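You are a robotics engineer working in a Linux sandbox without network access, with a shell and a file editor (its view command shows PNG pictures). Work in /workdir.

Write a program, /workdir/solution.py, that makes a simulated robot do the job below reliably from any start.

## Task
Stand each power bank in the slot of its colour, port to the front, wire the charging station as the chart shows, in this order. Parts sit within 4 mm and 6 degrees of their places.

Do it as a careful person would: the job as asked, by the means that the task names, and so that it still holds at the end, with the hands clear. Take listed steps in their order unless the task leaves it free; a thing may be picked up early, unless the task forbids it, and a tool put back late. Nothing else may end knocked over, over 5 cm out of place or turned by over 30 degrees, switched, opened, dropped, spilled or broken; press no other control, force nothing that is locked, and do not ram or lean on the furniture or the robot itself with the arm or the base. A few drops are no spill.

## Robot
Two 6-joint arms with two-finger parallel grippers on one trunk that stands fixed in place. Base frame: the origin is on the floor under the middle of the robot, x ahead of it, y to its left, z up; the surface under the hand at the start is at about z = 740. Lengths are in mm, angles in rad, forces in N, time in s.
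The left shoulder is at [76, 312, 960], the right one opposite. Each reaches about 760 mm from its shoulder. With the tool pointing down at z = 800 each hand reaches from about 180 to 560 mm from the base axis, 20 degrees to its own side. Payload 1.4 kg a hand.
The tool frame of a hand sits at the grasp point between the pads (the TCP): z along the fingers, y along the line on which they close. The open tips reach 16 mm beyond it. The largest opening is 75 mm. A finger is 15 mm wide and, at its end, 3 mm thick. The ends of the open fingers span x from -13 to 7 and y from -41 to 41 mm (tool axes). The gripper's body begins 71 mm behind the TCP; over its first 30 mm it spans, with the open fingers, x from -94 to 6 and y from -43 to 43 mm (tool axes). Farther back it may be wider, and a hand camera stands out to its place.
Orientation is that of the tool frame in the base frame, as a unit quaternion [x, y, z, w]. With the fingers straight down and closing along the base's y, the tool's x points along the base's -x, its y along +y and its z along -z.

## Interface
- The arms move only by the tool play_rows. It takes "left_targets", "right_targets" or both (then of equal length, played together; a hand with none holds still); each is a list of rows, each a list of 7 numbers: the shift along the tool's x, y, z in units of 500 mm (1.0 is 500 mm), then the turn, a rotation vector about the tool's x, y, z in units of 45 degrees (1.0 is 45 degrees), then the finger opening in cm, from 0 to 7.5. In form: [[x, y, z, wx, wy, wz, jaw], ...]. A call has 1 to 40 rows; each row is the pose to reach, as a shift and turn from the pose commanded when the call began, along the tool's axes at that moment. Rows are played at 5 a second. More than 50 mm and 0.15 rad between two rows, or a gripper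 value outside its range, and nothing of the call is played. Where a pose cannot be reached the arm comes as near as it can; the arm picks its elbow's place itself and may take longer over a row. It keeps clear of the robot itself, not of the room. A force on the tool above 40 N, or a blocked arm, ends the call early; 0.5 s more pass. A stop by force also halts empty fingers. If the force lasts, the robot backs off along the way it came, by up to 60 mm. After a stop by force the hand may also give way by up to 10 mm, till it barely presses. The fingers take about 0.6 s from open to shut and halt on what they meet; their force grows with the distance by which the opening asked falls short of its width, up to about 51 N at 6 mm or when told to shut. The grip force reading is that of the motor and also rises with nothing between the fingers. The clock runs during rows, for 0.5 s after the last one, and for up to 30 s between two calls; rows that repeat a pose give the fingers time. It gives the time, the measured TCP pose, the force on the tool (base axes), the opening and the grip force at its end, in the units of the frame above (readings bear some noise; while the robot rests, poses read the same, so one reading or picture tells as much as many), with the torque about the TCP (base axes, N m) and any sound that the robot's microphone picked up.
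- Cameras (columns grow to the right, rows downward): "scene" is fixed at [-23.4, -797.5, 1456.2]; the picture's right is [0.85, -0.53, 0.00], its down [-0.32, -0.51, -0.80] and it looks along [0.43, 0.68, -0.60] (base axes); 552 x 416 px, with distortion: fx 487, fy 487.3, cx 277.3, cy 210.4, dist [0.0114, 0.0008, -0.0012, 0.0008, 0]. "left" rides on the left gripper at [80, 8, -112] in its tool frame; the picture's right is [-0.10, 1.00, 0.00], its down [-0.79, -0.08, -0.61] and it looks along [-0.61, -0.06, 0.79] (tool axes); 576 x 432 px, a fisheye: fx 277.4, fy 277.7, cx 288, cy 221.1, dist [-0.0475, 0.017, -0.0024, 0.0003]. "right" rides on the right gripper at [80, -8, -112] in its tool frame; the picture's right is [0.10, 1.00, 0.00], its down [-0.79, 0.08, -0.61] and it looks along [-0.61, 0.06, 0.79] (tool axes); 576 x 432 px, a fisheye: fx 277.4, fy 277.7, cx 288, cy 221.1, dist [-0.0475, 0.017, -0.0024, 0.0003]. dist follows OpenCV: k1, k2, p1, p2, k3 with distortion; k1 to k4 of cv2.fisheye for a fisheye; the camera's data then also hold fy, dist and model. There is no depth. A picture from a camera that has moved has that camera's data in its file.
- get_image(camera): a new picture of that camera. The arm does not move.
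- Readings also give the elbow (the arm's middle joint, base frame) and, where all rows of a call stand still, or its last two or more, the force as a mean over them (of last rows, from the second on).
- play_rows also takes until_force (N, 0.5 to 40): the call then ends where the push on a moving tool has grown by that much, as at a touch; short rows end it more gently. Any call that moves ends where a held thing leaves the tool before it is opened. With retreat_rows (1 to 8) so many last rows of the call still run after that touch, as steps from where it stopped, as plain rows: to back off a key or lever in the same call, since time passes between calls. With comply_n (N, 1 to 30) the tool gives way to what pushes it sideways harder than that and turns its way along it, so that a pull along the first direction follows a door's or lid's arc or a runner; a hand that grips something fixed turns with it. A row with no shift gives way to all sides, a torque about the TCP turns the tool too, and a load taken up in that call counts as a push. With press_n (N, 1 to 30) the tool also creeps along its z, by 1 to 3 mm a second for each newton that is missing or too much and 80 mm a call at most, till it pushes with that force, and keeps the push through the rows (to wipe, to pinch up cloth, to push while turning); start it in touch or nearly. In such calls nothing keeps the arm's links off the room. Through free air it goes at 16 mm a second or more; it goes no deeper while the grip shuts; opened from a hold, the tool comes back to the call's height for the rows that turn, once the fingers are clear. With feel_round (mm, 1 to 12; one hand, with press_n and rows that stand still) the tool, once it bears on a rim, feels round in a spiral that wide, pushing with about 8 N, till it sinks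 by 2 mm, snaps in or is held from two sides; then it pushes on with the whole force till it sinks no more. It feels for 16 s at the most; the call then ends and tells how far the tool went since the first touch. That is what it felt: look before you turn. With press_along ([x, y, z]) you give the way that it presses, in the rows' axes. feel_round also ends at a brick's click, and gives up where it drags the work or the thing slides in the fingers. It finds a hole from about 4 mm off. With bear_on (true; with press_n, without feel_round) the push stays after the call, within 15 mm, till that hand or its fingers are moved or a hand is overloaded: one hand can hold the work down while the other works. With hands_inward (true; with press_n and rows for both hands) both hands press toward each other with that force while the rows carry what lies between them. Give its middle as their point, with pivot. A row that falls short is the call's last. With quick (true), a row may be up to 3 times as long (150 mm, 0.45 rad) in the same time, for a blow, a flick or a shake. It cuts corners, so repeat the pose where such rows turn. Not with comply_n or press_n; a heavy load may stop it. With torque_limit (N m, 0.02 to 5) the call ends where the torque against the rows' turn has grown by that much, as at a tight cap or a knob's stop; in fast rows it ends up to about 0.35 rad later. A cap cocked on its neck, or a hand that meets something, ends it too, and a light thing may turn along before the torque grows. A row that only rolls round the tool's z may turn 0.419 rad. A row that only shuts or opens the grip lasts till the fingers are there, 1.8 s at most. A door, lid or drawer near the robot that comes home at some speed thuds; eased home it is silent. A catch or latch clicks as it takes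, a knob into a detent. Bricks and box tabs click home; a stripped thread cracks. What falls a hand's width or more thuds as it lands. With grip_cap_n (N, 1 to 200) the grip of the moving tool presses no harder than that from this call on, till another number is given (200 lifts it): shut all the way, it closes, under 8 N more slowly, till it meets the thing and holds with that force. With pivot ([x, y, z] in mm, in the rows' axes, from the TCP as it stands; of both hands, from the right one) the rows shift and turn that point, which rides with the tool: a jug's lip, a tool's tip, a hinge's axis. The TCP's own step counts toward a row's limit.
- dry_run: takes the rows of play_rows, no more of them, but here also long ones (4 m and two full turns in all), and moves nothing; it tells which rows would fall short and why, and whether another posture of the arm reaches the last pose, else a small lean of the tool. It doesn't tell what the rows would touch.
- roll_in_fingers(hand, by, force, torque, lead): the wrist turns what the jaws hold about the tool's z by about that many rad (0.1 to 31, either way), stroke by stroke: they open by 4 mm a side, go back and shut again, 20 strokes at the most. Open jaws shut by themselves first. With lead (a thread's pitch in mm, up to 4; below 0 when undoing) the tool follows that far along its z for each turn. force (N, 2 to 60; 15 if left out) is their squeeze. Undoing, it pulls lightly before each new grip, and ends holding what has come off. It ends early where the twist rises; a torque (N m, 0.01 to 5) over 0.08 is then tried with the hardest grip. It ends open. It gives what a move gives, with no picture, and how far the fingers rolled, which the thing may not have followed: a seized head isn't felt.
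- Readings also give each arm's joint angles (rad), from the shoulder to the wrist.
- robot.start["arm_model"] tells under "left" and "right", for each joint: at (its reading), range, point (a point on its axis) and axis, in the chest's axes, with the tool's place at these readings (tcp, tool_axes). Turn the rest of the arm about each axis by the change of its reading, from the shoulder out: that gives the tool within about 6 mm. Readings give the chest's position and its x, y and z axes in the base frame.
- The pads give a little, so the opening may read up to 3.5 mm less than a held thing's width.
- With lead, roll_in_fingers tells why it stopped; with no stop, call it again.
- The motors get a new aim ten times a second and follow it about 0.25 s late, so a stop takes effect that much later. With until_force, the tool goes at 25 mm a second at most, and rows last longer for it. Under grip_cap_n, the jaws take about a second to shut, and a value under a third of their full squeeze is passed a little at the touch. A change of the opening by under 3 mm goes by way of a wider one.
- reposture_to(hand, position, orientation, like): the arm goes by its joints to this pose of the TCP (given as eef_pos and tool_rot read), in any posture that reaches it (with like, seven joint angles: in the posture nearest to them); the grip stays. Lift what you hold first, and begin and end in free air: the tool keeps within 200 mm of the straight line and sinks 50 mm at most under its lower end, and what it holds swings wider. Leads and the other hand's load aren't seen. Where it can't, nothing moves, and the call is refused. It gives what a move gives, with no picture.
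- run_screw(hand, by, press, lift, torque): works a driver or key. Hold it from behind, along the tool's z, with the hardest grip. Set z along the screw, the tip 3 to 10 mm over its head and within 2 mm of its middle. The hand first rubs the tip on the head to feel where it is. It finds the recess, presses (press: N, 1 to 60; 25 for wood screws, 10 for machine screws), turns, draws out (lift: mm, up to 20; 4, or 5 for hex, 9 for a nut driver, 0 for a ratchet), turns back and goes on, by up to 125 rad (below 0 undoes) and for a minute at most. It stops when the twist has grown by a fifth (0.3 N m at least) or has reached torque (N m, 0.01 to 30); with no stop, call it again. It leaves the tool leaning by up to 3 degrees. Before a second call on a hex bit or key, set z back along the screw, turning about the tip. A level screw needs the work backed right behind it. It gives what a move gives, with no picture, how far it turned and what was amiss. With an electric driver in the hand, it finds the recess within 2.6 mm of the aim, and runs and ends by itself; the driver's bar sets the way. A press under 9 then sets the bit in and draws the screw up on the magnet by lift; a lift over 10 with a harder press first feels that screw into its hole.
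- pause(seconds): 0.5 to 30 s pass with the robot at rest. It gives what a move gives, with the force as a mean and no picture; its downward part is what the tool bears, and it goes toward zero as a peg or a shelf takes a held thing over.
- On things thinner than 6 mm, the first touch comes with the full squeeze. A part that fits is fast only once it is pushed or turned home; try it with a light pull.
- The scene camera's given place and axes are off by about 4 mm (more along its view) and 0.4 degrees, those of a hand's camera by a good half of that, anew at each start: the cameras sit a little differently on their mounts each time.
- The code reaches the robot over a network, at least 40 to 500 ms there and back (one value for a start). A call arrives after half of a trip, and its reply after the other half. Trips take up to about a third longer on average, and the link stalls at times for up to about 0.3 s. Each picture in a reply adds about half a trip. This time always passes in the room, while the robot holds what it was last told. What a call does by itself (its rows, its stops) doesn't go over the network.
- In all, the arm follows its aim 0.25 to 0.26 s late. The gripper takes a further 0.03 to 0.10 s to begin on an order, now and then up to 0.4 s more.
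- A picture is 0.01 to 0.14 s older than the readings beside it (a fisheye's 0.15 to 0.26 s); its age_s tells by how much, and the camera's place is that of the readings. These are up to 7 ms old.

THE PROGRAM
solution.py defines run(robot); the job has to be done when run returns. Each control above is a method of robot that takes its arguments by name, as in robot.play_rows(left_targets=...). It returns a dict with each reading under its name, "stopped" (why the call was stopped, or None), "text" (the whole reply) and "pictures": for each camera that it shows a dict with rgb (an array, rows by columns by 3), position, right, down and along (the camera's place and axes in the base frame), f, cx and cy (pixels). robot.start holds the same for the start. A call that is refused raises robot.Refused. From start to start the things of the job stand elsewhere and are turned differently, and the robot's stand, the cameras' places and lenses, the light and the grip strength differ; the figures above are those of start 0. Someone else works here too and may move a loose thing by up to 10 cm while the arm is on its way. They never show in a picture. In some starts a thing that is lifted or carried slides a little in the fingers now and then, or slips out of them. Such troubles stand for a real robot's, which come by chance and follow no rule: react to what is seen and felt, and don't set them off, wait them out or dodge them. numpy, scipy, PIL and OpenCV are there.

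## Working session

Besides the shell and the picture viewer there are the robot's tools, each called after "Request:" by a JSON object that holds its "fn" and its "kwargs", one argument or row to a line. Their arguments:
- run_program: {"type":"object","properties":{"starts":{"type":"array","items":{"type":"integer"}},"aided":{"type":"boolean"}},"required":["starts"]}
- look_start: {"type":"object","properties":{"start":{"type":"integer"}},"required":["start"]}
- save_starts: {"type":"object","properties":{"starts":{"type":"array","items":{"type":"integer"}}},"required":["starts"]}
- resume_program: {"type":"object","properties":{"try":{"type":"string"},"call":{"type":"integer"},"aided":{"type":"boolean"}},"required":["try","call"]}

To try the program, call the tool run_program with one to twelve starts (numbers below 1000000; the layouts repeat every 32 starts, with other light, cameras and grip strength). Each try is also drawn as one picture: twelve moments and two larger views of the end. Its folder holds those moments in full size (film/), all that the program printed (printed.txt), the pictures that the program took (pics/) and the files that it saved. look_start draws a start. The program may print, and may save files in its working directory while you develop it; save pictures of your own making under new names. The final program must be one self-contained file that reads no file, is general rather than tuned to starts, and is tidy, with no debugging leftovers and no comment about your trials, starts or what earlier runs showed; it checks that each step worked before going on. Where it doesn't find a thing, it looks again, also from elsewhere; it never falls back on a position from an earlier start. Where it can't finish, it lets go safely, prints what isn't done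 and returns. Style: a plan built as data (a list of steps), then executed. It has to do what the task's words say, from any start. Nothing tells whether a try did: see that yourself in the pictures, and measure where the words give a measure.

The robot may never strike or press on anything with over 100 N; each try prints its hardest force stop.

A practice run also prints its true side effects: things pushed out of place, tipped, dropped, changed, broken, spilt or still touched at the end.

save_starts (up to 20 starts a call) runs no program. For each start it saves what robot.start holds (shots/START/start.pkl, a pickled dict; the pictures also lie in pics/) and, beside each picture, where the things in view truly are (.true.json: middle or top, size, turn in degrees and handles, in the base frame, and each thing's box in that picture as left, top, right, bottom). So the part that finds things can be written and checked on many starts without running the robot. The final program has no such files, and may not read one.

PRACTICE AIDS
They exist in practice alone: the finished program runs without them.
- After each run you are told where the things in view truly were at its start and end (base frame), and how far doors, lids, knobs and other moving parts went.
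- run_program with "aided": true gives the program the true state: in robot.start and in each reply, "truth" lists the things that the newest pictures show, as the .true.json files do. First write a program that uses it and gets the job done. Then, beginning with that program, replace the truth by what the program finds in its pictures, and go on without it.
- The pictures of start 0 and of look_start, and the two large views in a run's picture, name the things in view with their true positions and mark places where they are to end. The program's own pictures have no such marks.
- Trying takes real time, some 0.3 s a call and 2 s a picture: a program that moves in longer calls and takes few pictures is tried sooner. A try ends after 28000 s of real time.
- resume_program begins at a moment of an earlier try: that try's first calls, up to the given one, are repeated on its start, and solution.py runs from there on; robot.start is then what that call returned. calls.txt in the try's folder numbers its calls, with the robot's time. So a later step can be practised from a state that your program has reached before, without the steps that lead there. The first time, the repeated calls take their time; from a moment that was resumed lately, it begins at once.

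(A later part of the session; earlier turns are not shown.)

View /workdir/v/a.png

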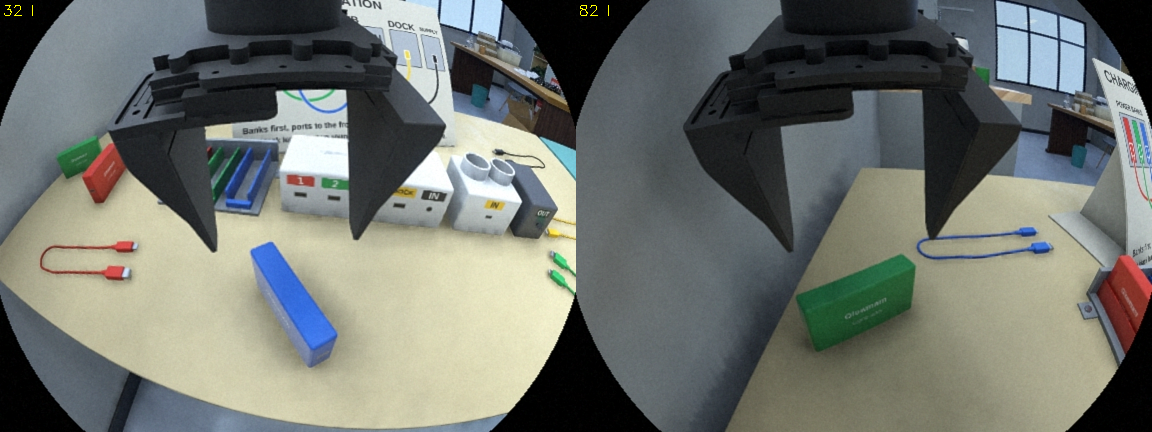

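```bash
cd /workdir; ls; wc -l src/*.py
```

```text
build.sh
dev
mont.py
old
pics
runs
shots
solution.py
src
start0
v
   10 src/00_head.py
   98 src/10_geom.py
   84 src/20_picture.py
  172 src/30_shape.py
  135 src/40_things.py
  291 src/50_arm.py
  181 src/60_sight.py
  114 src/70_ways.py
  259 src/80_job.py
  335 src/90_skills.py
   51 src/99_plan.py
 1730 total
```

```bash
cd /workdir; cat src/00_head.py src/10_geom.py src/20_picture.py src/30_shape.py
```

```text
"""Stand three power banks in their slots, then wire the charging station."""
import copy
from dataclasses import dataclass, field

import cv2
import numpy as np
from scipy import ndimage
from scipy.spatial.transform import Rotation


# ---------------------------------------------------------------- geometry

DEG = np.pi / 180
TABLE = 740.0
UP = np.array([0.0, 0.0, 1.0])
FINGERS_DOWN = np.diag([-1.0, 1.0, -1.0])


def rx(a):
    c, s = np.cos(a), np.sin(a)
    return np.array([[1, 0, 0], [0, c, -s], [0, s, c]])


def ry(a):
    c, s = np.cos(a), np.sin(a)
    return np.array([[c, 0, s], [0, 1, 0], [-s, 0, c]])


def rz(a):
    c, s = np.cos(a), np.sin(a)
    return np.array([[c, -s, 0], [s, c, 0], [0, 0, 1]])


def pose(place=(0, 0, 0), axes=None):
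    """A 4 x 4 rigid transform."""
    T = np.eye(4)
    T[:3, 3] = place
    if axes is not None:
        T[:3, :3] = axes
    return T


def shifted(T, step):
    return pose(step) @ T


def lifted(T, height):
    return shifted(T, height * UP)


def inv(T):
    return pose(-T[:3, :3].T @ T[:3, 3], T[:3, :3].T)


def apply(T, points):
    return np.asarray(points, float) @ T[:3, :3].T + T[:3, 3]


def nudge(step):
    """The transform for a step of six numbers: a shift and a rotation vector."""
    return pose(step[:3], cv2.Rodrigues(np.array(step[3:], float))[0])


def offset(A, B):
    """The step, in A's axes, that takes A to B."""
    D = inv(A) @ B
    return np.r_[D[:3, 3], Rotation.from_matrix(D[:3, :3]).as_rotvec()]


def adjoint(T):
    """Carries small steps from the frame T to the frame that T is given in."""
    A = np.zeros((6, 6))
    A[:3, :3] = A[3:, 3:] = T[:3, :3]
    A[:3, 3:] = np.cross(T[:3, 3], T[:3, :3].T).T
    return A


def spread(shift, degrees):
    """A covariance from standard deviations in mm and in degrees."""
    return np.diag(np.r_[np.broadcast_to(shift, 3), np.broadcast_to(degrees, 3) * DEG] ** 2.0)


def apart(A, B):
    return np.linalg.norm(A[:3, 3] - B[:3, 3])


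def heading(T):
    return np.arctan2(T[1, 0], T[0, 0])


def wrap(angle):
    return (angle + np.pi) % (2 * np.pi) - np.pi


def unit(v):
    return v / (np.linalg.norm(v, axis=-1, keepdims=True) + 1e-12)


def grid(*axes):
    """All combinations of the given values, one to a row."""
    return np.stack(np.meshgrid(*axes, indexing="ij"), -1).reshape(-1, len(axes)).astype(float)


def tool_axes(yaw, lean):
    """Fingers down, then leant forward by `lean`, then turned about the vertical."""
    return rz(yaw) @ ry(-lean) @ FINGERS_DOWN


# ---------------------------------------------------------------- pictures

INKS = ["red", "green", "blue", "yellow", "dark", "pale", "metal"]
LEAST_STEP = np.array([0.06, 0.04, 0.05, 0.07, 0.07, 0.03, 0.06])   # of an edge, for each ink


def ink_maps(rgb):
    """How strongly each pixel shows each ink; the last axis follows INKS."""
    r, g, b = rgb[..., 0], rgb[..., 1], rgb[..., 2]
    total = r + g + b + 30
    shade = 0.3 * np.log(total)
    return np.stack([(r - np.maximum(g, b)) / total, (g - np.maximum(r, b)) / total,
                     (b - np.maximum(r, g)) / total, (np.minimum(r, g) - b) / total,
                     -shade, (b - r) / total, shade + 2 * (b - r) / total], -1)


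class Picture:
    """One picture with its lens. Points are given in the camera's own frame."""

    def __init__(self, shot):
        self.rgb = np.asarray(shot["rgb"], np.float32)
        self.size = np.array(self.rgb.shape[1::-1])
        self.focal = np.array([shot["f"], shot.get("fy", shot["f"])])
        self.middle = np.array([shot["cx"], shot["cy"]])
        self.k = np.array(shot.get("dist", np.zeros(5)), float)
        self.fisheye = shot.get("model") == "fisheye"
        axes = Rotation.from_matrix(np.c_[shot["right"], shot["down"], shot["along"]])
        self.camera = pose(shot["position"], axes.as_matrix())
        self.inks = ink_maps(cv2.GaussianBlur(self.rgb, (0, 0), 0.6))
        self.clear = np.ones(self.rgb.shape[:2], np.uint8)
        if self.fisheye:
            v, u = np.indices(self.clear.shape)
            self.clear[np.hypot(u - self.middle[0], v - self.middle[1]) > 1.03 * self.focal[0]] = 0

    def project(self, points):
        x, y, z = np.moveaxis(np.asarray(points, float), -1, 0)
        if self.fisheye:
            r = np.hypot(x, y) + 1e-9
            t = np.minimum(np.arctan2(r, z), 1.9)
            gain = t * np.polyval(np.r_[self.k[3::-1], 1], t * t) / r
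            return np.stack([x * gain, y * gain], -1) * self.focal + self.middle
        x, y = np.clip(np.array([x, y]) / np.maximum(z, 1e-3), -1.5, 1.5)
        k1, k2, p1, p2, k3 = self.k
        r2 = x * x + y * y
        gain = 1 + r2 * (k1 + r2 * (k2 + r2 * k3))
        return np.stack([x * gain + 2 * p1 * x * y + p2 * (r2 + 2 * x * x),
                         y * gain + 2 * p2 * x * y + p1 * (r2 + 2 * y * y)], -1) * self.focal + self.middle

    def rays(self, pixels):
        u = (np.reshape(pixels, (-1, 2)) - self.middle) / self.focal
        if not self.fisheye:
            u = cv2.undistortPoints(u[:, None], np.eye(3), self.k)[:, 0]
            return unit(np.c_[u, np.ones(len(u))])
        t = d = np.hypot(*u.T) + 1e-9
        for _ in range(8):
            t = d / np.polyval(np.r_[self.k[3::-1], 1], t * t)
        return np.c_[u * (np.sin(t) / d)[:, None], np.cos(t)]

    def cover(self, points, margin=3):
        """Marks the outline of these points as hidden."""
        hull = cv2.convexHull(np.round(self.project(points)).astype(np.int32))
        cv2.fillConvexPoly(self.clear, hull, 0)
        if margin:
            cv2.polylines(self.clear, [hull], True, 0, 2 * margin)

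    def without(self, hidden):
        """The same picture with more of it hidden."""
        other = copy.copy(self)
        other.clear = self.clear * ~hidden
        return other

    def nearest(self, layer, pixels):
        u = np.clip(np.round(pixels).astype(int), 0, self.size - 1)
        return layer[u[..., 1], u[..., 0]]

    def shows(self, pixels):
        inside = ((pixels > 1) & (pixels < self.size - 2)).all(-1)
        return inside & (self.nearest(self.clear, pixels) > 0)

    def colours(self, pixels):
        return cv2.remap(self.rgb, pixels.astype(np.float32), None, cv2.INTER_LINEAR,
                         borderMode=cv2.BORDER_REPLICATE)


# ---------------------------------------------------------------- shapes and their fit to a picture

class Shape:
    """A rigid thing made of boxes and flat marks, with sample points along its edges.

    A sample holds: a point, the edge's direction, the two normals that meet there, the
    rounding (below zero on the rim of a mark), its ink, its weight and its box's number.
    """

    def __init__(self, pitch):
        self.pitch = pitch
        self.boxes = np.zeros((0, 2, 3))
        self.box_inks = np.zeros(0, int)
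        self.samples = np.zeros((0, 16))

    def _edge(self, a, b, first, second, rounding, ink, weight, box, pitch=None):
        count = max(1, int(round(np.linalg.norm(b - a) / (pitch or self.pitch))))
        points = a + np.outer((np.arange(count) + 0.5) / count, b - a)
        rest = np.r_[unit(b - a), first, second, rounding, INKS.index(ink), weight, box]
        self.samples = np.r_[self.samples, np.c_[points, np.tile(rest, (count, 1))]]

    def box(self, xs, ys, zs, ink, rounding=0.0, weight=1.0, pitch=None):
        ends = np.sort(np.array([xs, ys, zs], float), 1).T
        middle, half = ends.mean(0), (ends[1] - ends[0]) / 2 - rounding
        E = np.eye(3)
        for i in range(3) if weight else ():
            for s, t in grid([-1, 1], [-1, 1]):
                first, second = s * E[i - 1], t * E[i - 2]
                centre = middle + (first + second) * half
                self._edge(centre - E[i] * half, centre + E[i] * half, first, second,
                           rounding, ink, weight, len(self.boxes), pitch)
        self.boxes = np.r_[self.boxes, [ends]]
        self.box_inks = np.r_[self.box_inks, INKS.index(ink)]
        return self

    def mark(self, centre, width, height, ink, disc=False, weight=1.0, pitch=None):
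        """A flat mark on the face of the latest box that looks along -x."""
        if disc:
            turn = np.arange(9) * np.pi / 4
            rim = 1.08 * np.c_[np.cos(turn), np.sin(turn)]
        else:
            rim = np.array([[1, 1], [-1, 1], [-1, -1], [1, -1], [1, 1]])
        rim = centre + np.c_[np.zeros(len(rim)), rim * [width / 2, height / 2]]
        for a, b in zip(rim, rim[1:]):
            outward = unit(np.cross(b - a, [1, 0, 0]))
            trim = 0 if disc else 0.7 * unit(b - a)
            self._edge(a + trim, b - trim, [-1, 0, 0], outward, -1, ink, weight, len(self.boxes) - 1, pitch)
        return self

    def rim(self, corners, normal, outward, ink):
        """A line of edges in the plane with this normal, with the ink ending toward `outward`."""
        corners = np.array(corners, float)
        for a, b in zip(corners, corners[1:]):
            across = unit(np.cross(b - a, normal))
            self._edge(a, b, unit(EYE - a), across * np.sign(across @ outward), -1, ink, 1, 0,
                       min(self.pitch, np.linalg.norm(b - a) / 3))
        return self

    def hits(self, eye, points):
        """Where the rays through the points enter each box (1 is the point itself)."""
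        step = points - eye
        t = (self.boxes - eye) / np.where(np.abs(step) < 1e-9, 1e-9, step)[:, None, None]
        near, far = t.min(2).max(-1), t.max(2).min(-1)
        return np.where((near < far) & (near > 0), near, np.inf)

    def outline(self, eye):
        """The samples seen from `eye`: their numbers, points and outward directions."""
        S = self.samples
        core, along, first, second, rounding = S[:, :3], S[:, 3:6], S[:, 6:9], S[:, 9:12], S[:, 12]
        view = unit(eye - core)
        a, b = (view * first).sum(1), (view * second).sum(1)
        flat = rounding < 0
        ids = np.flatnonzero(np.where(flat, a > 0.3, a * b < 0))
        out = unit(np.cross(along[ids], view[ids]))
        out *= np.sign((out * (first + second)[ids]).sum(1))[:, None]
        out[flat[ids]] = second[ids][flat[ids]]
        points = core[ids] + out * np.maximum(rounding[ids], 0)[:, None]
        t = self.hits(eye, points + out)
        t[np.arange(len(ids)), S[ids, 15].astype(int)] = np.inf
        nearest = t.min(1)
        alike = np.isfinite(nearest) & (self.box_inks[t.argmin(1)] == S[ids, 13]) & ~flat[ids]
        keep = (nearest > 0.995) & ~alike
        return ids[keep], points[keep], out[keep]


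@dataclass
class Fit:
    """Where a shape lies in a camera's frame, and how well its edges were found."""
    pose: np.ndarray
    information: np.ndarray = field(default_factory=lambda: np.zeros((6, 6)))
    found: float = 0.0
    share: float = 0.0


def edge_points(picture, shape, seen):
    """The shape's visible samples with their pixels and outward normals in the picture."""
    ids, points, out = shape.outline(inv(seen)[:3, 3])
    pixels = picture.project(apply(seen, points))
    along = unit(picture.project(apply(seen, points + 0.2 * shape.samples[ids, 3:6])) - pixels)
    normals = along[:, ::-1] * [1, -1]
    outward = picture.project(apply(seen, points + 0.2 * out)) - pixels
    normals *= np.sign((normals * outward).sum(1))[:, None]
    keep = picture.shows(pixels - 2 * normals) & picture.shows(pixels + 2 * normals)
    return ids[keep], points[keep], pixels[keep], normals[keep]


def find_edges(picture, inks, pixels, normals, reach):
    """How far along each normal its ink ends, and how clearly (0 to 1)."""
    steps = np.arange(-reach - 2, reach + 2.1, 0.5)
    track = pixels[:, None] + normals[:, None] * steps[:, None]
    rgb = picture.colours(track)
    rows = np.arange(len(pixels))
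    ink = ink_maps(rgb)[rows, :, inks]
    drop = (ink[:, :-8] + ink[:, 2:-6] - ink[:, 6:-2] - ink[:, 8:]) / 2 / LEAST_STEP[inks, None]
    drop *= picture.shows(track)[:, 4:-4]
    best = (drop * np.exp(-0.5 * (steps[4:-4] / reach) ** 2)).argmax(1)
    window = rgb[rows[:, None], best[:, None] + np.arange(9)]
    change = window[:, 0] - window[:, -1]
    part = ((window - window[:, -1:]) * change[:, None]).sum(2) / ((change ** 2).sum(1)[:, None] + 1)
    shift = steps[best] + 0.5 * (np.clip(part, 0, 1).sum(1) - 0.5)
    return shift, np.clip(drop[rows, best] - 0.6, 0, 1)


def fit_shape(picture, shape, seen, covariance, reaches=(6, 4, 2, 2), expected=None):
    """Moves the shape from `seen` till its edges lie on those of the picture.

    `covariance`, in the shape's own axes, tells how far it may stray from `expected`.
    """
    expected = seen if expected is None else expected
    prior = np.linalg.inv(covariance)
    fit = Fit(seen)
    for reach in reaches:
        ids, points, pixels, normals = edge_points(picture, shape, seen)
        if len(ids) < 6:
            return Fit(seen)
        shift, clarity = find_edges(picture, shape.samples[ids, 13].astype(int), pixels, normals, reach)
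        goal = (pixels * normals).sum(1) + shift
        weight = clarity * shape.samples[ids, 14]
        local = apply(seen, points)
        across = (picture.project(local) * normals).sum(1)
        slope = np.stack([(picture.project(local + 0.01 * e) * normals).sum(1) - across
                          for e in seen[:3, :3].T], 1) / 0.01
        J = np.c_[slope, np.cross(points, slope)]
        for scale in (0.6 * reach, 0.4 * reach, 0.3 * reach):
            miss = goal - (picture.project(apply(seen, points)) * normals).sum(1)
            W = weight / (1 + (miss / scale) ** 2) ** 2 / max(1.0, 0.5 * reach) ** 2
            information = J.T @ (J * W[:, None])
            pull = J.T @ (W * miss) + prior @ offset(seen, expected)
            seen = seen @ nudge(np.linalg.solve(information + prior, pull))
        good = (clarity > 0.3) / (1 + (miss / 0.9) ** 4)
        fit = Fit(seen, information, good.sum(), np.average(good, weights=shape.samples[ids, 14]))
    return fit


def best_swing(picture, shape, seen, reach, rolls=(0,)):
    """Turns the camera, by up to `reach` pixels and by each roll, to where the edges match best."""
    layers = cv2.GaussianBlur(picture.inks, (0, 0), 1.2) / LEAST_STEP
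    ids, points, pixels, normals = edge_points(picture, shape, seen)
    if len(ids) < 6:
        return seen
    pick = np.linspace(0, len(ids) - 1, min(len(ids), 300)).astype(int)
    inks, normals = shape.samples[ids[pick], 13].astype(int), normals[pick]
    weight, local = shape.samples[ids[pick], 14], apply(seen, points[pick])
    steps = np.arange(-reach, reach + 1, 2.5) / picture.focal[0]
    turns = Rotation.from_rotvec(grid(steps, steps, np.array(rolls) * DEG)).as_matrix()
    moved = picture.project(local @ turns.transpose(0, 2, 1))
    sides = [np.clip(np.round(moved + s * normals).astype(int), 0, picture.size - 1) for s in (-2, 2)]
    inner, outer = (layers[u[..., 1], u[..., 0], inks] for u in sides)
    score = (np.clip(inner - outer, -0.5, 1.5) * picture.shows(moved)) @ weight
    return pose(axes=turns[score.argmax()]) @ seen
```

```bash
cd /workdir; cat src/40_things.py src/50_arm.py
```

```text
# ---------------------------------------------------------------- the things of the job

PORT_HEIGHT = 32.0
HUB_PORTS = {"hub 1": ("red", 76), "hub 2": ("green", 38), "hub 3": ("blue", 0),
             "hub DOCK": ("yellow", -38), "hub IN": ("dark", -76)}
OTHER_PORTS = {"dock": -165, "supply": -262}
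SLOTS = {"red": 248, "green": 200, "blue": 152}
SLOT_FLOOR = 6.2
BANK = np.array([100.0, 22.0, 56.0])
BANK_PORT = np.array([-50.0, 0.0, 0.0])
PLUGS = {"large": ((26, 16, 9), (8, 12, 4.5)),          # housing and tip: length, width, height
         "small": ((26, 13, 9), (6, 8.3, 2.6)),
         "round": ((26, 11, 11), (9, 5.5, 5.5))}
CABLE = 300.0


def station_shape():
    """The origin is on the table under the hub's middle port; x points into the hub."""
    shape = Shape(6).box((0, 85), (-100, 100), (0, 65), "pale", 5, 0.3)
    for ink, y in HUB_PORTS.values():
        mouth = (6.8, 6.8) if ink == "dark" else (14, 6.2)
        shape.mark((0, y, 51.5), 30, 13.3, ink, pitch=3)
        shape.mark((0, y, PORT_HEIGHT), *mouth, "dark", ink == "dark", pitch=2)
    y = OTHER_PORTS["dock"]
    shape.box((0, 85), (y - 45, y + 45), (0, 65), "pale", 5, 0.3)
    shape.mark((0, y, 51.5), 30, 13.2, "yellow", pitch=3)
    shape.mark((0, y, PORT_HEIGHT), 10.3, 4.2, "dark", pitch=2)
    shape.box((25, 62), (y - 38, y + 38), (65, 82), "pale", weight=0)
    y = OTHER_PORTS["supply"]
    shape.box((0, 105), (y - 30, y + 30), (0, 65), "dark", 5, 0.5, 5)
    shape.box((105, 168), (y - 16, y + 18), (0, 12), "dark", weight=0)
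    shape.box((-11.2, 106), (125.5, 274.5), (0, SLOT_FLOOR), "dark", 0, 0.3)
    shape.box((101.3, 106), (125.5, 274.5), (0, 34), "dark", weight=0)
    for ink, y in SLOTS.items():
        for side in (-1, 1):
            shape.box((-0.8, 101.3), (y + side * 12.6, y + side * 15.9), (SLOT_FLOOR, 28.8), ink, 0, 0.4)
        shape.box((-7, -0.8), (y - 15.9, y + 15.9), (SLOT_FLOOR, 15), ink, 0, 0.7, 3)
    return shape


def bank_shape(ink):
    """The origin is the bank's middle; the port looks along -x."""
    return Shape(4).box(*np.outer(BANK, [-0.5, 0.5]), ink, 3)


def slotted_bank_shape(ink):
    """The part of a bank that shows above the walls of a slot."""
    shape = bank_shape(ink)
    shape.samples = shape.samples[shape.samples[:, 2] > 10]
    return shape


def plug_shape(kind, ink):
    """The origin is the housing's middle; the tip points along x."""
    housing, tip = PLUGS[kind]
    half = housing[0] / 2
    shape = Shape(2).box(*np.outer(housing, [-0.5, 0.5]), ink, 2)
    shape.box((half - 1.5, half + tip[0]), *np.outer(tip[1:], [-0.5, 0.5]), "pale",
              2.6 if kind == "round" else 0.4, 0.3)
    shape.box((-half - 10, -half + 3), (-3, 3), (-3, 3), ink, 2.7, 0.4)
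    return shape.box((-half - 25, -half - 8), (-2, 2), (-2, 2), ink, weight=0)


STATION = station_shape()
CHART = np.array([[(205 + 0.35 * z, -275, z), (330, 145, z + 60)] for z in range(0, 240, 60)])
GAPS = np.array([[(0, -292, 0), (105, 290, 12)]], float)
WALL = np.array([[(-600, 630, -100), (900, 900, 900)]], float)
TABLE_TOP = np.array([[-225.0, -610], [470, 610]])


@dataclass(eq=False)
class Thing:
    """A bank or a plug, and where it was last seen."""
    kind: str
    ink: str
    pose: np.ndarray = None
    range: float = np.inf       # from how far it was seen
    placed: bool = False

    def __post_init__(self):
        self.is_bank = self.kind == "bank"
        self.size = BANK if self.is_bank else np.array(PLUGS[self.kind][0], float)
        self.shape = bank_shape(self.ink) if self.is_bank else plug_shape(self.kind, self.ink)

    def __str__(self):
        colour = "black" if self.ink == "dark" else self.ink
        return f"{colour} bank" if self.is_bank else f"{colour} {self.kind} plug"


# ---------------------------------------------------------------- the hand's own shape

FINGER = np.array([(16, -5.3, 2.7), (1.9, -17.9, 5.2), (-11, -26.2, 7.5), (-36, -42, 17.9),
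                   (-50, -51, 25), (-64, -60, 28)])      # sections: z, front edge's x, thickness
FINGER_BACK = 6.0
FINGERTIP = np.array([0.0, 0.0, 16.0])
EYE = np.array([80.0, 0.0, -112.0])
WIDE_OPEN = 75.0


def finger_shape(opening):
    """The outline that the two fingers show to the hand's camera."""
    shape = Shape(3).box((0, 1), (0, 1), (-201, -200), "dark", weight=0)
    for side in (-1, 1):
        y = side * (opening + 1) / 2
        corner = [(FINGER_BACK, y, FINGER[0, 0])]
        inner = corner + [(x, y, z) for z, x, _ in FINGER[:3]]
        outer = corner + [(FINGER_BACK, y + side * thick, z) for z, _, thick in FINGER[:4]]
        shape.rim(inner, (0, -side, 0), (-1, 0, 1), "dark").rim(outer, (1, 0, 0), (0, side, 1), "dark")
    return shape


def hand_parts(opening):
    """The corners of convex pieces that together make up what the camera sees of the hand."""
    parts = [grid([FINGER_BACK, -94], np.linspace(-66, 66, 7), [-64, -90]),
             grid([-10, -80], [-36, 0, 36], [-90, -170])]
    for side in (-1, 1):
        for sections in zip(FINGER, FINGER[1:]):
            parts.append(np.array([(x, side * ((opening + 1) / 2 + t), z) for z, front, thick in sections
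                                   for x in (FINGER_BACK, front) for t in (0, thick)]))
    return parts


def hand_balls(opening):
    """Balls (x, y, z, radius) that fill the hand, for keeping it clear of things."""
    balls = [np.c_[grid(np.linspace(-86, -2, 5), np.linspace(-58, 58, 6), [-72, -95]), np.full(60, 9)],
             [(-44, 0, z, 38) for z in (-120, -160, -200, -240)],
             [(x, 0, EYE[2] - 8, 14) for x in (10, 35, 58)], [(*(EYE + [4, 0, -6]), 27)]]
    for z in (16, 11, 6, 0, -8, -16, -26, -38, -50, -62):
        front, thick = (np.interp(-z, -FINGER[:, 0], FINGER[:, i]) for i in (1, 2))
        xs = np.linspace(front, FINGER_BACK, 3 + int(-front / 15))
        ys = np.outer([-1, 1], (opening + 1) / 2 + np.array([0, thick])).ravel()
        balls.append(grid(xs, ys, [z], [0]))
    return np.concatenate(balls)


# ---------------------------------------------------------------- the arms

SHOULDERS = {"left": np.array([60.0, 300, 960]), "right": np.array([60.0, -300, 960])}
UPPER_ARM, FOREARM, WRIST, HAND = 264.0, np.array([245.0, 0, 60]), 74.0, np.array([44, 0, 166.3])
FOREARM_LENGTH, FOREARM_BEND = np.linalg.norm(FOREARM), np.arctan2(FOREARM[2], FOREARM[0])
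LOWEST = np.array([-100, -70, 24, -83, -83, -113]) * DEG
HIGHEST = np.array([100, 100, 165, 83, 83, 113]) * DEG
STIFFNESS = np.array([80, 80, 80, 10, 10, 10]) * 1000.0             # N mm a radian
FRICTION = np.array([0.5, 1.45, 1.3, 1.35, 1.2, 0.8]) * DEG         # how far a joint trails its aim
WIND_UP = np.array([1.0, 1.5, 1.5, 2.0, 2.0, 2.0]) * DEG            # travel that surely breaks it loose
FLEX = np.array([0.3, 0.07, 0.04, 0.04, 0.12, 0.08])                # a link trails its motor by this part
SAG = np.array([0, 0.06, 0.17, 0, 0, 0]) * DEG / 1000               # a link sags this much for a N mm
LEVERS = np.array([450, 450, 380, 260, 180, 50])                    # from each joint to the fingertips


def chain(hand, q):
    """For six joint angles: a point on each axis, the axes, and the tool's pose."""
    turn = rz(q[0])
    shoulder = SHOULDERS[hand] + 20 * turn[:, 0]
    elbow = shoulder + turn @ ry(q[1]) @ (UPPER_ARM * UP)
    wrist = elbow + turn @ ry(q[1] + q[2] - np.pi / 2) @ FOREARM
    pitched = turn @ ry(q[1] + q[2] + q[3] - np.pi)
    swung = pitched @ rx(q[4])
    swivel = wrist - WRIST * pitched[:, 2]
    axes = swung @ rz(q[5]) @ FINGERS_DOWN
    return (np.array([SHOULDERS[hand], shoulder, elbow, wrist, swivel, swivel]),
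            np.array([UP, turn[:, 1], turn[:, 1], turn[:, 1], pitched[:, 0], swung[:, 2]]),
            pose(swivel + axes @ HAND, axes))


def bend(out, up):
    """Shoulder and elbow angles that put the wrist so far out and up, or None."""
    cosine = (out ** 2 + up ** 2 - UPPER_ARM ** 2 - FOREARM_LENGTH ** 2) / (2 * UPPER_ARM * FOREARM_LENGTH)
    if abs(cosine) > 1:
        return None
    elbow = np.arccos(cosine)
    inner = np.arctan2(FOREARM_LENGTH * np.sin(elbow), UPPER_ARM + FOREARM_LENGTH * cosine)
    return np.arctan2(out, up) - inner, elbow + FOREARM_BEND


def joints_of(hand, T):
    """The six joint angles for a pose of the tool, or None."""
    swivel = T[:3, 3] - T[:3, :3] @ HAND - SHOULDERS[hand]
    turn = np.arctan2(swivel[1], swivel[0])
    M = rz(-turn) @ T[:3, :3] @ FINGERS_DOWN
    pitch = np.arctan2(M[0, 2], M[2, 2])
    angles = bend(np.hypot(*swivel[:2]) - 20 + WRIST * np.sin(pitch), swivel[2] + WRIST * np.cos(pitch))
    if angles is None:
        return None
    return np.array([turn, *angles, pitch + np.pi - sum(angles),
                     np.arcsin(np.clip(-M[1, 2], -1, 1)), np.arctan2(M[1, 0], M[1, 1])])


def twists(hand, q):
    """How the tool moves for a small turn of each joint: one step in the base frame to a column."""
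    points, axes, _ = chain(hand, q)
    return np.c_[np.cross(points, axes), axes].T


def sag(hand, q):
    """How far the links bend under their weight."""
    points, axes, tool = chain(hand, q)
    weights = np.array([14, 10, 4.4, 9.8])
    middles = np.r_[(points[1:4] + points[2:5]) / 2, [apply(tool, [-40, 0, -110])]]
    torques = np.zeros(6)
    for j in (1, 2):
        torques[j] = weights[j - 1:] @ np.cross(UP, middles[j - 1:] - points[j]) @ axes[j]
    return SAG * torques


class Trouble(Exception):
    """A step went wrong; it may be tried again."""


class Bearings:
    """A Kalman filter for where the station stands and how far each arm's readings are off.

    Its state: the station's x, y, z and heading; then, for each arm, six joint offsets and a step
    from the reckoned tool frame to the real one.
    """
    FIRST = {"left": 4, "right": 16}

    def __init__(self):
        arm = np.r_[np.full(6, 2.0 * DEG), np.full(3, 1.0), np.full(3, 0.6 * DEG)]
        self.state = np.r_[np.zeros(2), TABLE, np.zeros(25)]
        self.covariance = np.diag(np.r_[30, 30, 1.0, 5 * DEG, arm, arm] ** 2)

    @property
    def station(self):
        return pose(self.state[:3], rz(self.state[3]))

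    def joint_offsets(self, hand):
        return self.state[self.FIRST[hand]:][:6]

    def hand_offset(self, hand):
        return nudge(self.state[self.FIRST[hand]:][6:12])

    def loosen(self, hand, travel):
        """The offsets change a little as the joints travel."""
        joints = self.FIRST[hand] + np.arange(6)
        self.covariance[joints, joints] += (0.04 * DEG) ** 2 + (0.15 * DEG) ** 2 * min(travel, 1.5)

    def slope(self, arm):
        """How the station, as this arm's camera sees it, moves with the state."""
        H, first = np.zeros((6, len(self.state))), self.FIRST[arm.hand]
        back = adjoint(inv(self.station))
        H[:3, :3], H[5, 3] = self.station[:3, :3].T, 1
        H[:, first:first + 6] = -back @ twists(arm.hand, arm.bent(arm.joints))
        H[:, first + 6:first + 12] = -back @ adjoint(arm.tool)
        return H

    def doubt(self, arm):
        H = self.slope(arm)
        return H @ self.covariance @ H.T

    def correct(self, arm, fit):
        """Takes in a fit of the station to a picture of this arm's camera."""
        noise = np.linalg.inv(0.5 * fit.information + np.linalg.inv(spread(40, 10))) + spread(0.1, 0.03)
        before = self.state.copy()
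        for _ in range(3):
            H = self.slope(arm)
            miss = offset(inv(arm.camera) @ self.station, fit.pose) + H @ (self.state - before)
            gain = self.covariance @ H.T @ np.linalg.inv(H @ self.covariance @ H.T + noise)
            self.state = before + gain @ miss
        self.covariance = self.covariance - gain @ H @ self.covariance
        self.covariance = (self.covariance + self.covariance.T) / 2


class Arm:
    """Drives one arm by its joints, with their friction and their offsets made up for."""

    def __init__(self, robot, hand, bearings):
        self.robot, self.hand, self.bearings = robot, hand, bearings
        self.reply = robot.start
        self.aim = self.motors
        self.jaw = min(self.opening, WIDE_OPEN)
        self.trail = np.array([-FRICTION, FRICTION])    # aim less angle, going down and going up
        self.mount = None                               # the camera in the tool's frame
        self.held = None                                # the thing in the fingers
        self.hold = None                                # and its pose in the tool's frame

    # ---- what the readings tell

    @property
    def read_pose(self):
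        axes = Rotation.from_quat(self.reply[self.hand + "_tool_rot"]).as_matrix()
        return pose(self.reply[self.hand + "_eef_pos"], axes)

    @property
    def opening(self):
        return self.reply[self.hand + "_opening"]

    @property
    def motors(self):
        """The joint readings, refined by that of the tool's place, which has more digits."""
        read, side = self.reply[self.hand + "_joint angles"], 1 if self.hand == "right" else -1
        q = np.array([side * read[0], read[1], read[3], read[4], side * (np.pi / 2 - read[5]), -side * read[6]])
        points, axes, tool = chain(self.hand, q)
        J = np.cross(axes, tool[:3, 3] - points).T
        miss = self.reply[self.hand + "_eef_pos"] - tool[:3, 3]
        return q + J.T @ np.linalg.solve(J @ J.T + 100.0 ** 2 * np.eye(3), miss)

    @property
    def joints(self):
        motors = self.motors
        return motors - FLEX * (self.aim - motors)

    def bent(self, q):
        return q + self.bearings.joint_offsets(self.hand) + sag(self.hand, q)

    def tool_at(self, q):
        return chain(self.hand, self.bent(q))[2] @ self.bearings.hand_offset(self.hand)

    @property
    def tool(self):
        return self.tool_at(self.joints)

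    @property
    def camera(self):
        return self.tool @ self.mount

    def joints_for(self, T, spare=0.0):
        """The joint angles that bring the real tool to T, or None if it is out of reach."""
        q = joints_of(self.hand, T @ inv(self.bearings.hand_offset(self.hand)))
        if q is None:
            return None
        q = q - self.bearings.joint_offsets(self.hand)
        if (q < LOWEST + spare).any() or (q > HIGHEST - spare).any():
            return None
        return q - sag(self.hand, q)

    # ---- motion

    def take_aim(self, q):
        """Sets the commanded pose afresh, to that of these joint angles."""
        T, side = chain(self.hand, q)[2], 1 if self.hand == "right" else -1
        like = [side * q[0], q[1], 0, q[2], q[3], np.pi / 2 - side * q[4], -side * q[5]]
        try:
            self.reply = self.robot.reposture_to(
                hand=self.hand, position=T[:3, 3].tolist(), like=[float(a) for a in like],
                orientation=Rotation.from_matrix(T[:3, :3]).as_quat().tolist())
            self.aim = np.array(q)
        except self.robot.Refused:
            self.aim = self.motors

    def play(self, aims, rest=0, jaw=None):
        """Commands these joint angles, one set to a row, and then rests for so many rows."""
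        self.jaw = self.jaw if jaw is None else min(jaw, WIDE_OPEN)
        steps, before = [], self.aim
        for aim in aims:
            step = offset(chain(self.hand, before)[2], chain(self.hand, aim)[2])
            count = int(max(np.linalg.norm(step[:3]) / 42, np.linalg.norm(step[3:]) / 0.13)) + 1
            steps.extend(np.linspace(before, aim, count + 1)[1:])
            before = aim
        steps += [before] * rest
        start = self.joints
        for first in range(0, len(steps), 40):
            origin, batch = chain(self.hand, self.aim)[2], steps[first:first + 40]
            rows = [(offset(origin, chain(self.hand, q)[2]) / np.repeat([500, np.pi / 4], 3)).tolist()
                    + [float(self.jaw) / 10] for q in batch]
            self.reply = self.robot.play_rows(**{self.hand + "_targets": rows})
            self.aim = batch[-1]
            if self.reply["stopped"] or "short by" in self.reply["text"]:
                reason = self.reply["stopped"] or "a pose was out of reach"
                self.take_aim(self.motors)
                raise Trouble(f"the {self.hand} arm was stopped: {reason}")
        self.bearings.loosen(self.hand, np.abs(self.joints - start).max())

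    def aims_along(self, path, before=None):
        """Aims that take the joints through these angles: each joint is led by as much as it trails."""
        before = self.joints if before is None else before
        lead, aims = self.aim - self.joints, []
        for q in path:
            step = q - before
            lead = np.where(np.abs(step) * LEVERS > 0.1, np.where(step > 0, self.trail[1], self.trail[0]), lead)
            aims.append(q + lead)
            before = q
        return aims

    def follow(self, path, rest=2, jaw=None, free=True):
        """Takes the joints through these angles. In free air it learns how far they trail."""
        steps = np.diff([self.joints, *path], axis=0)
        self.play(self.aims_along(path), rest, jaw)
        for j, moves in enumerate(steps[-5:].T if free and rest else ()):
            row, trail = int(moves[-1] > 0), self.aim[j] - self.joints[j]
            steady = (moves * moves[-1] > 0).all() and abs(moves.sum()) > WIND_UP[j]
            if steady and abs(trail - self.trail[row, j]) < 0.8 * DEG:
                self.trail[row, j] += 0.25 * (trail - self.trail[row, j])

    def reach(self, T):
        q = self.joints_for(T)
        if q is None:
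            raise Trouble(f"out of the {self.hand} arm's reach")
        return q

    def slide(self, goal, step=10.0, **options):
        """Takes the tool to a pose along a straight line."""
        start = self.tool
        whole = offset(start, goal)
        count = int(max(np.linalg.norm(whole[:3]), 250 * np.linalg.norm(whole[3:])) / step) + 1
        self.follow([self.reach(start @ nudge(whole * (i + 1) / count)) for i in range(count)], **options)

    def stroke(self, goal, way, run_up, beyond):
        """Backs off, then passes through `goal` along `way` in one stroke, with all joints sliding."""
        there = self.reach(goal)
        travel = there - self.reach(shifted(goal, -run_up * way))
        extra = np.sign(travel) * np.maximum(WIND_UP - np.abs(travel), 0)
        start, back = there - travel - extra, []
        left = run_up - (goal[:3, 3] - self.tool[:3, 3]) @ way
        if left > 8:
            back = [self.reach(shifted(self.tool, -part * left * way)) for part in (0.3, 0.6)]
        lead = np.where(travel > 0, self.trail[1], self.trail[0])
        parts = np.linspace(0, 1 + beyond / run_up, int((run_up + beyond) / 4) + 2)[1:]
        self.play(self.aims_along(back + [start, start]) +
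                  [there + lead - (1 - part) * travel - max(0, 1 - part / 0.6) * extra for part in parts], 2)

    def pressing(self, force, point):
        """The aim that makes a blocked point of the hand press with this force."""
        points, axes, _ = chain(self.hand, self.bent(self.joints))
        return self.joints + np.cross(axes, point - points) @ force / STIFFNESS

    def shove(self, force, point):
        """A short push with this force, after which the arm goes slack. Tells if something snapped."""
        push = self.pressing(force, point)
        self.play([push, push, self.joints], 2)
        return "snap" in str(self.reply.get("heard"))

    def grip(self, jaw, rest=0):
        self.play([self.aim], rest, jaw)
```

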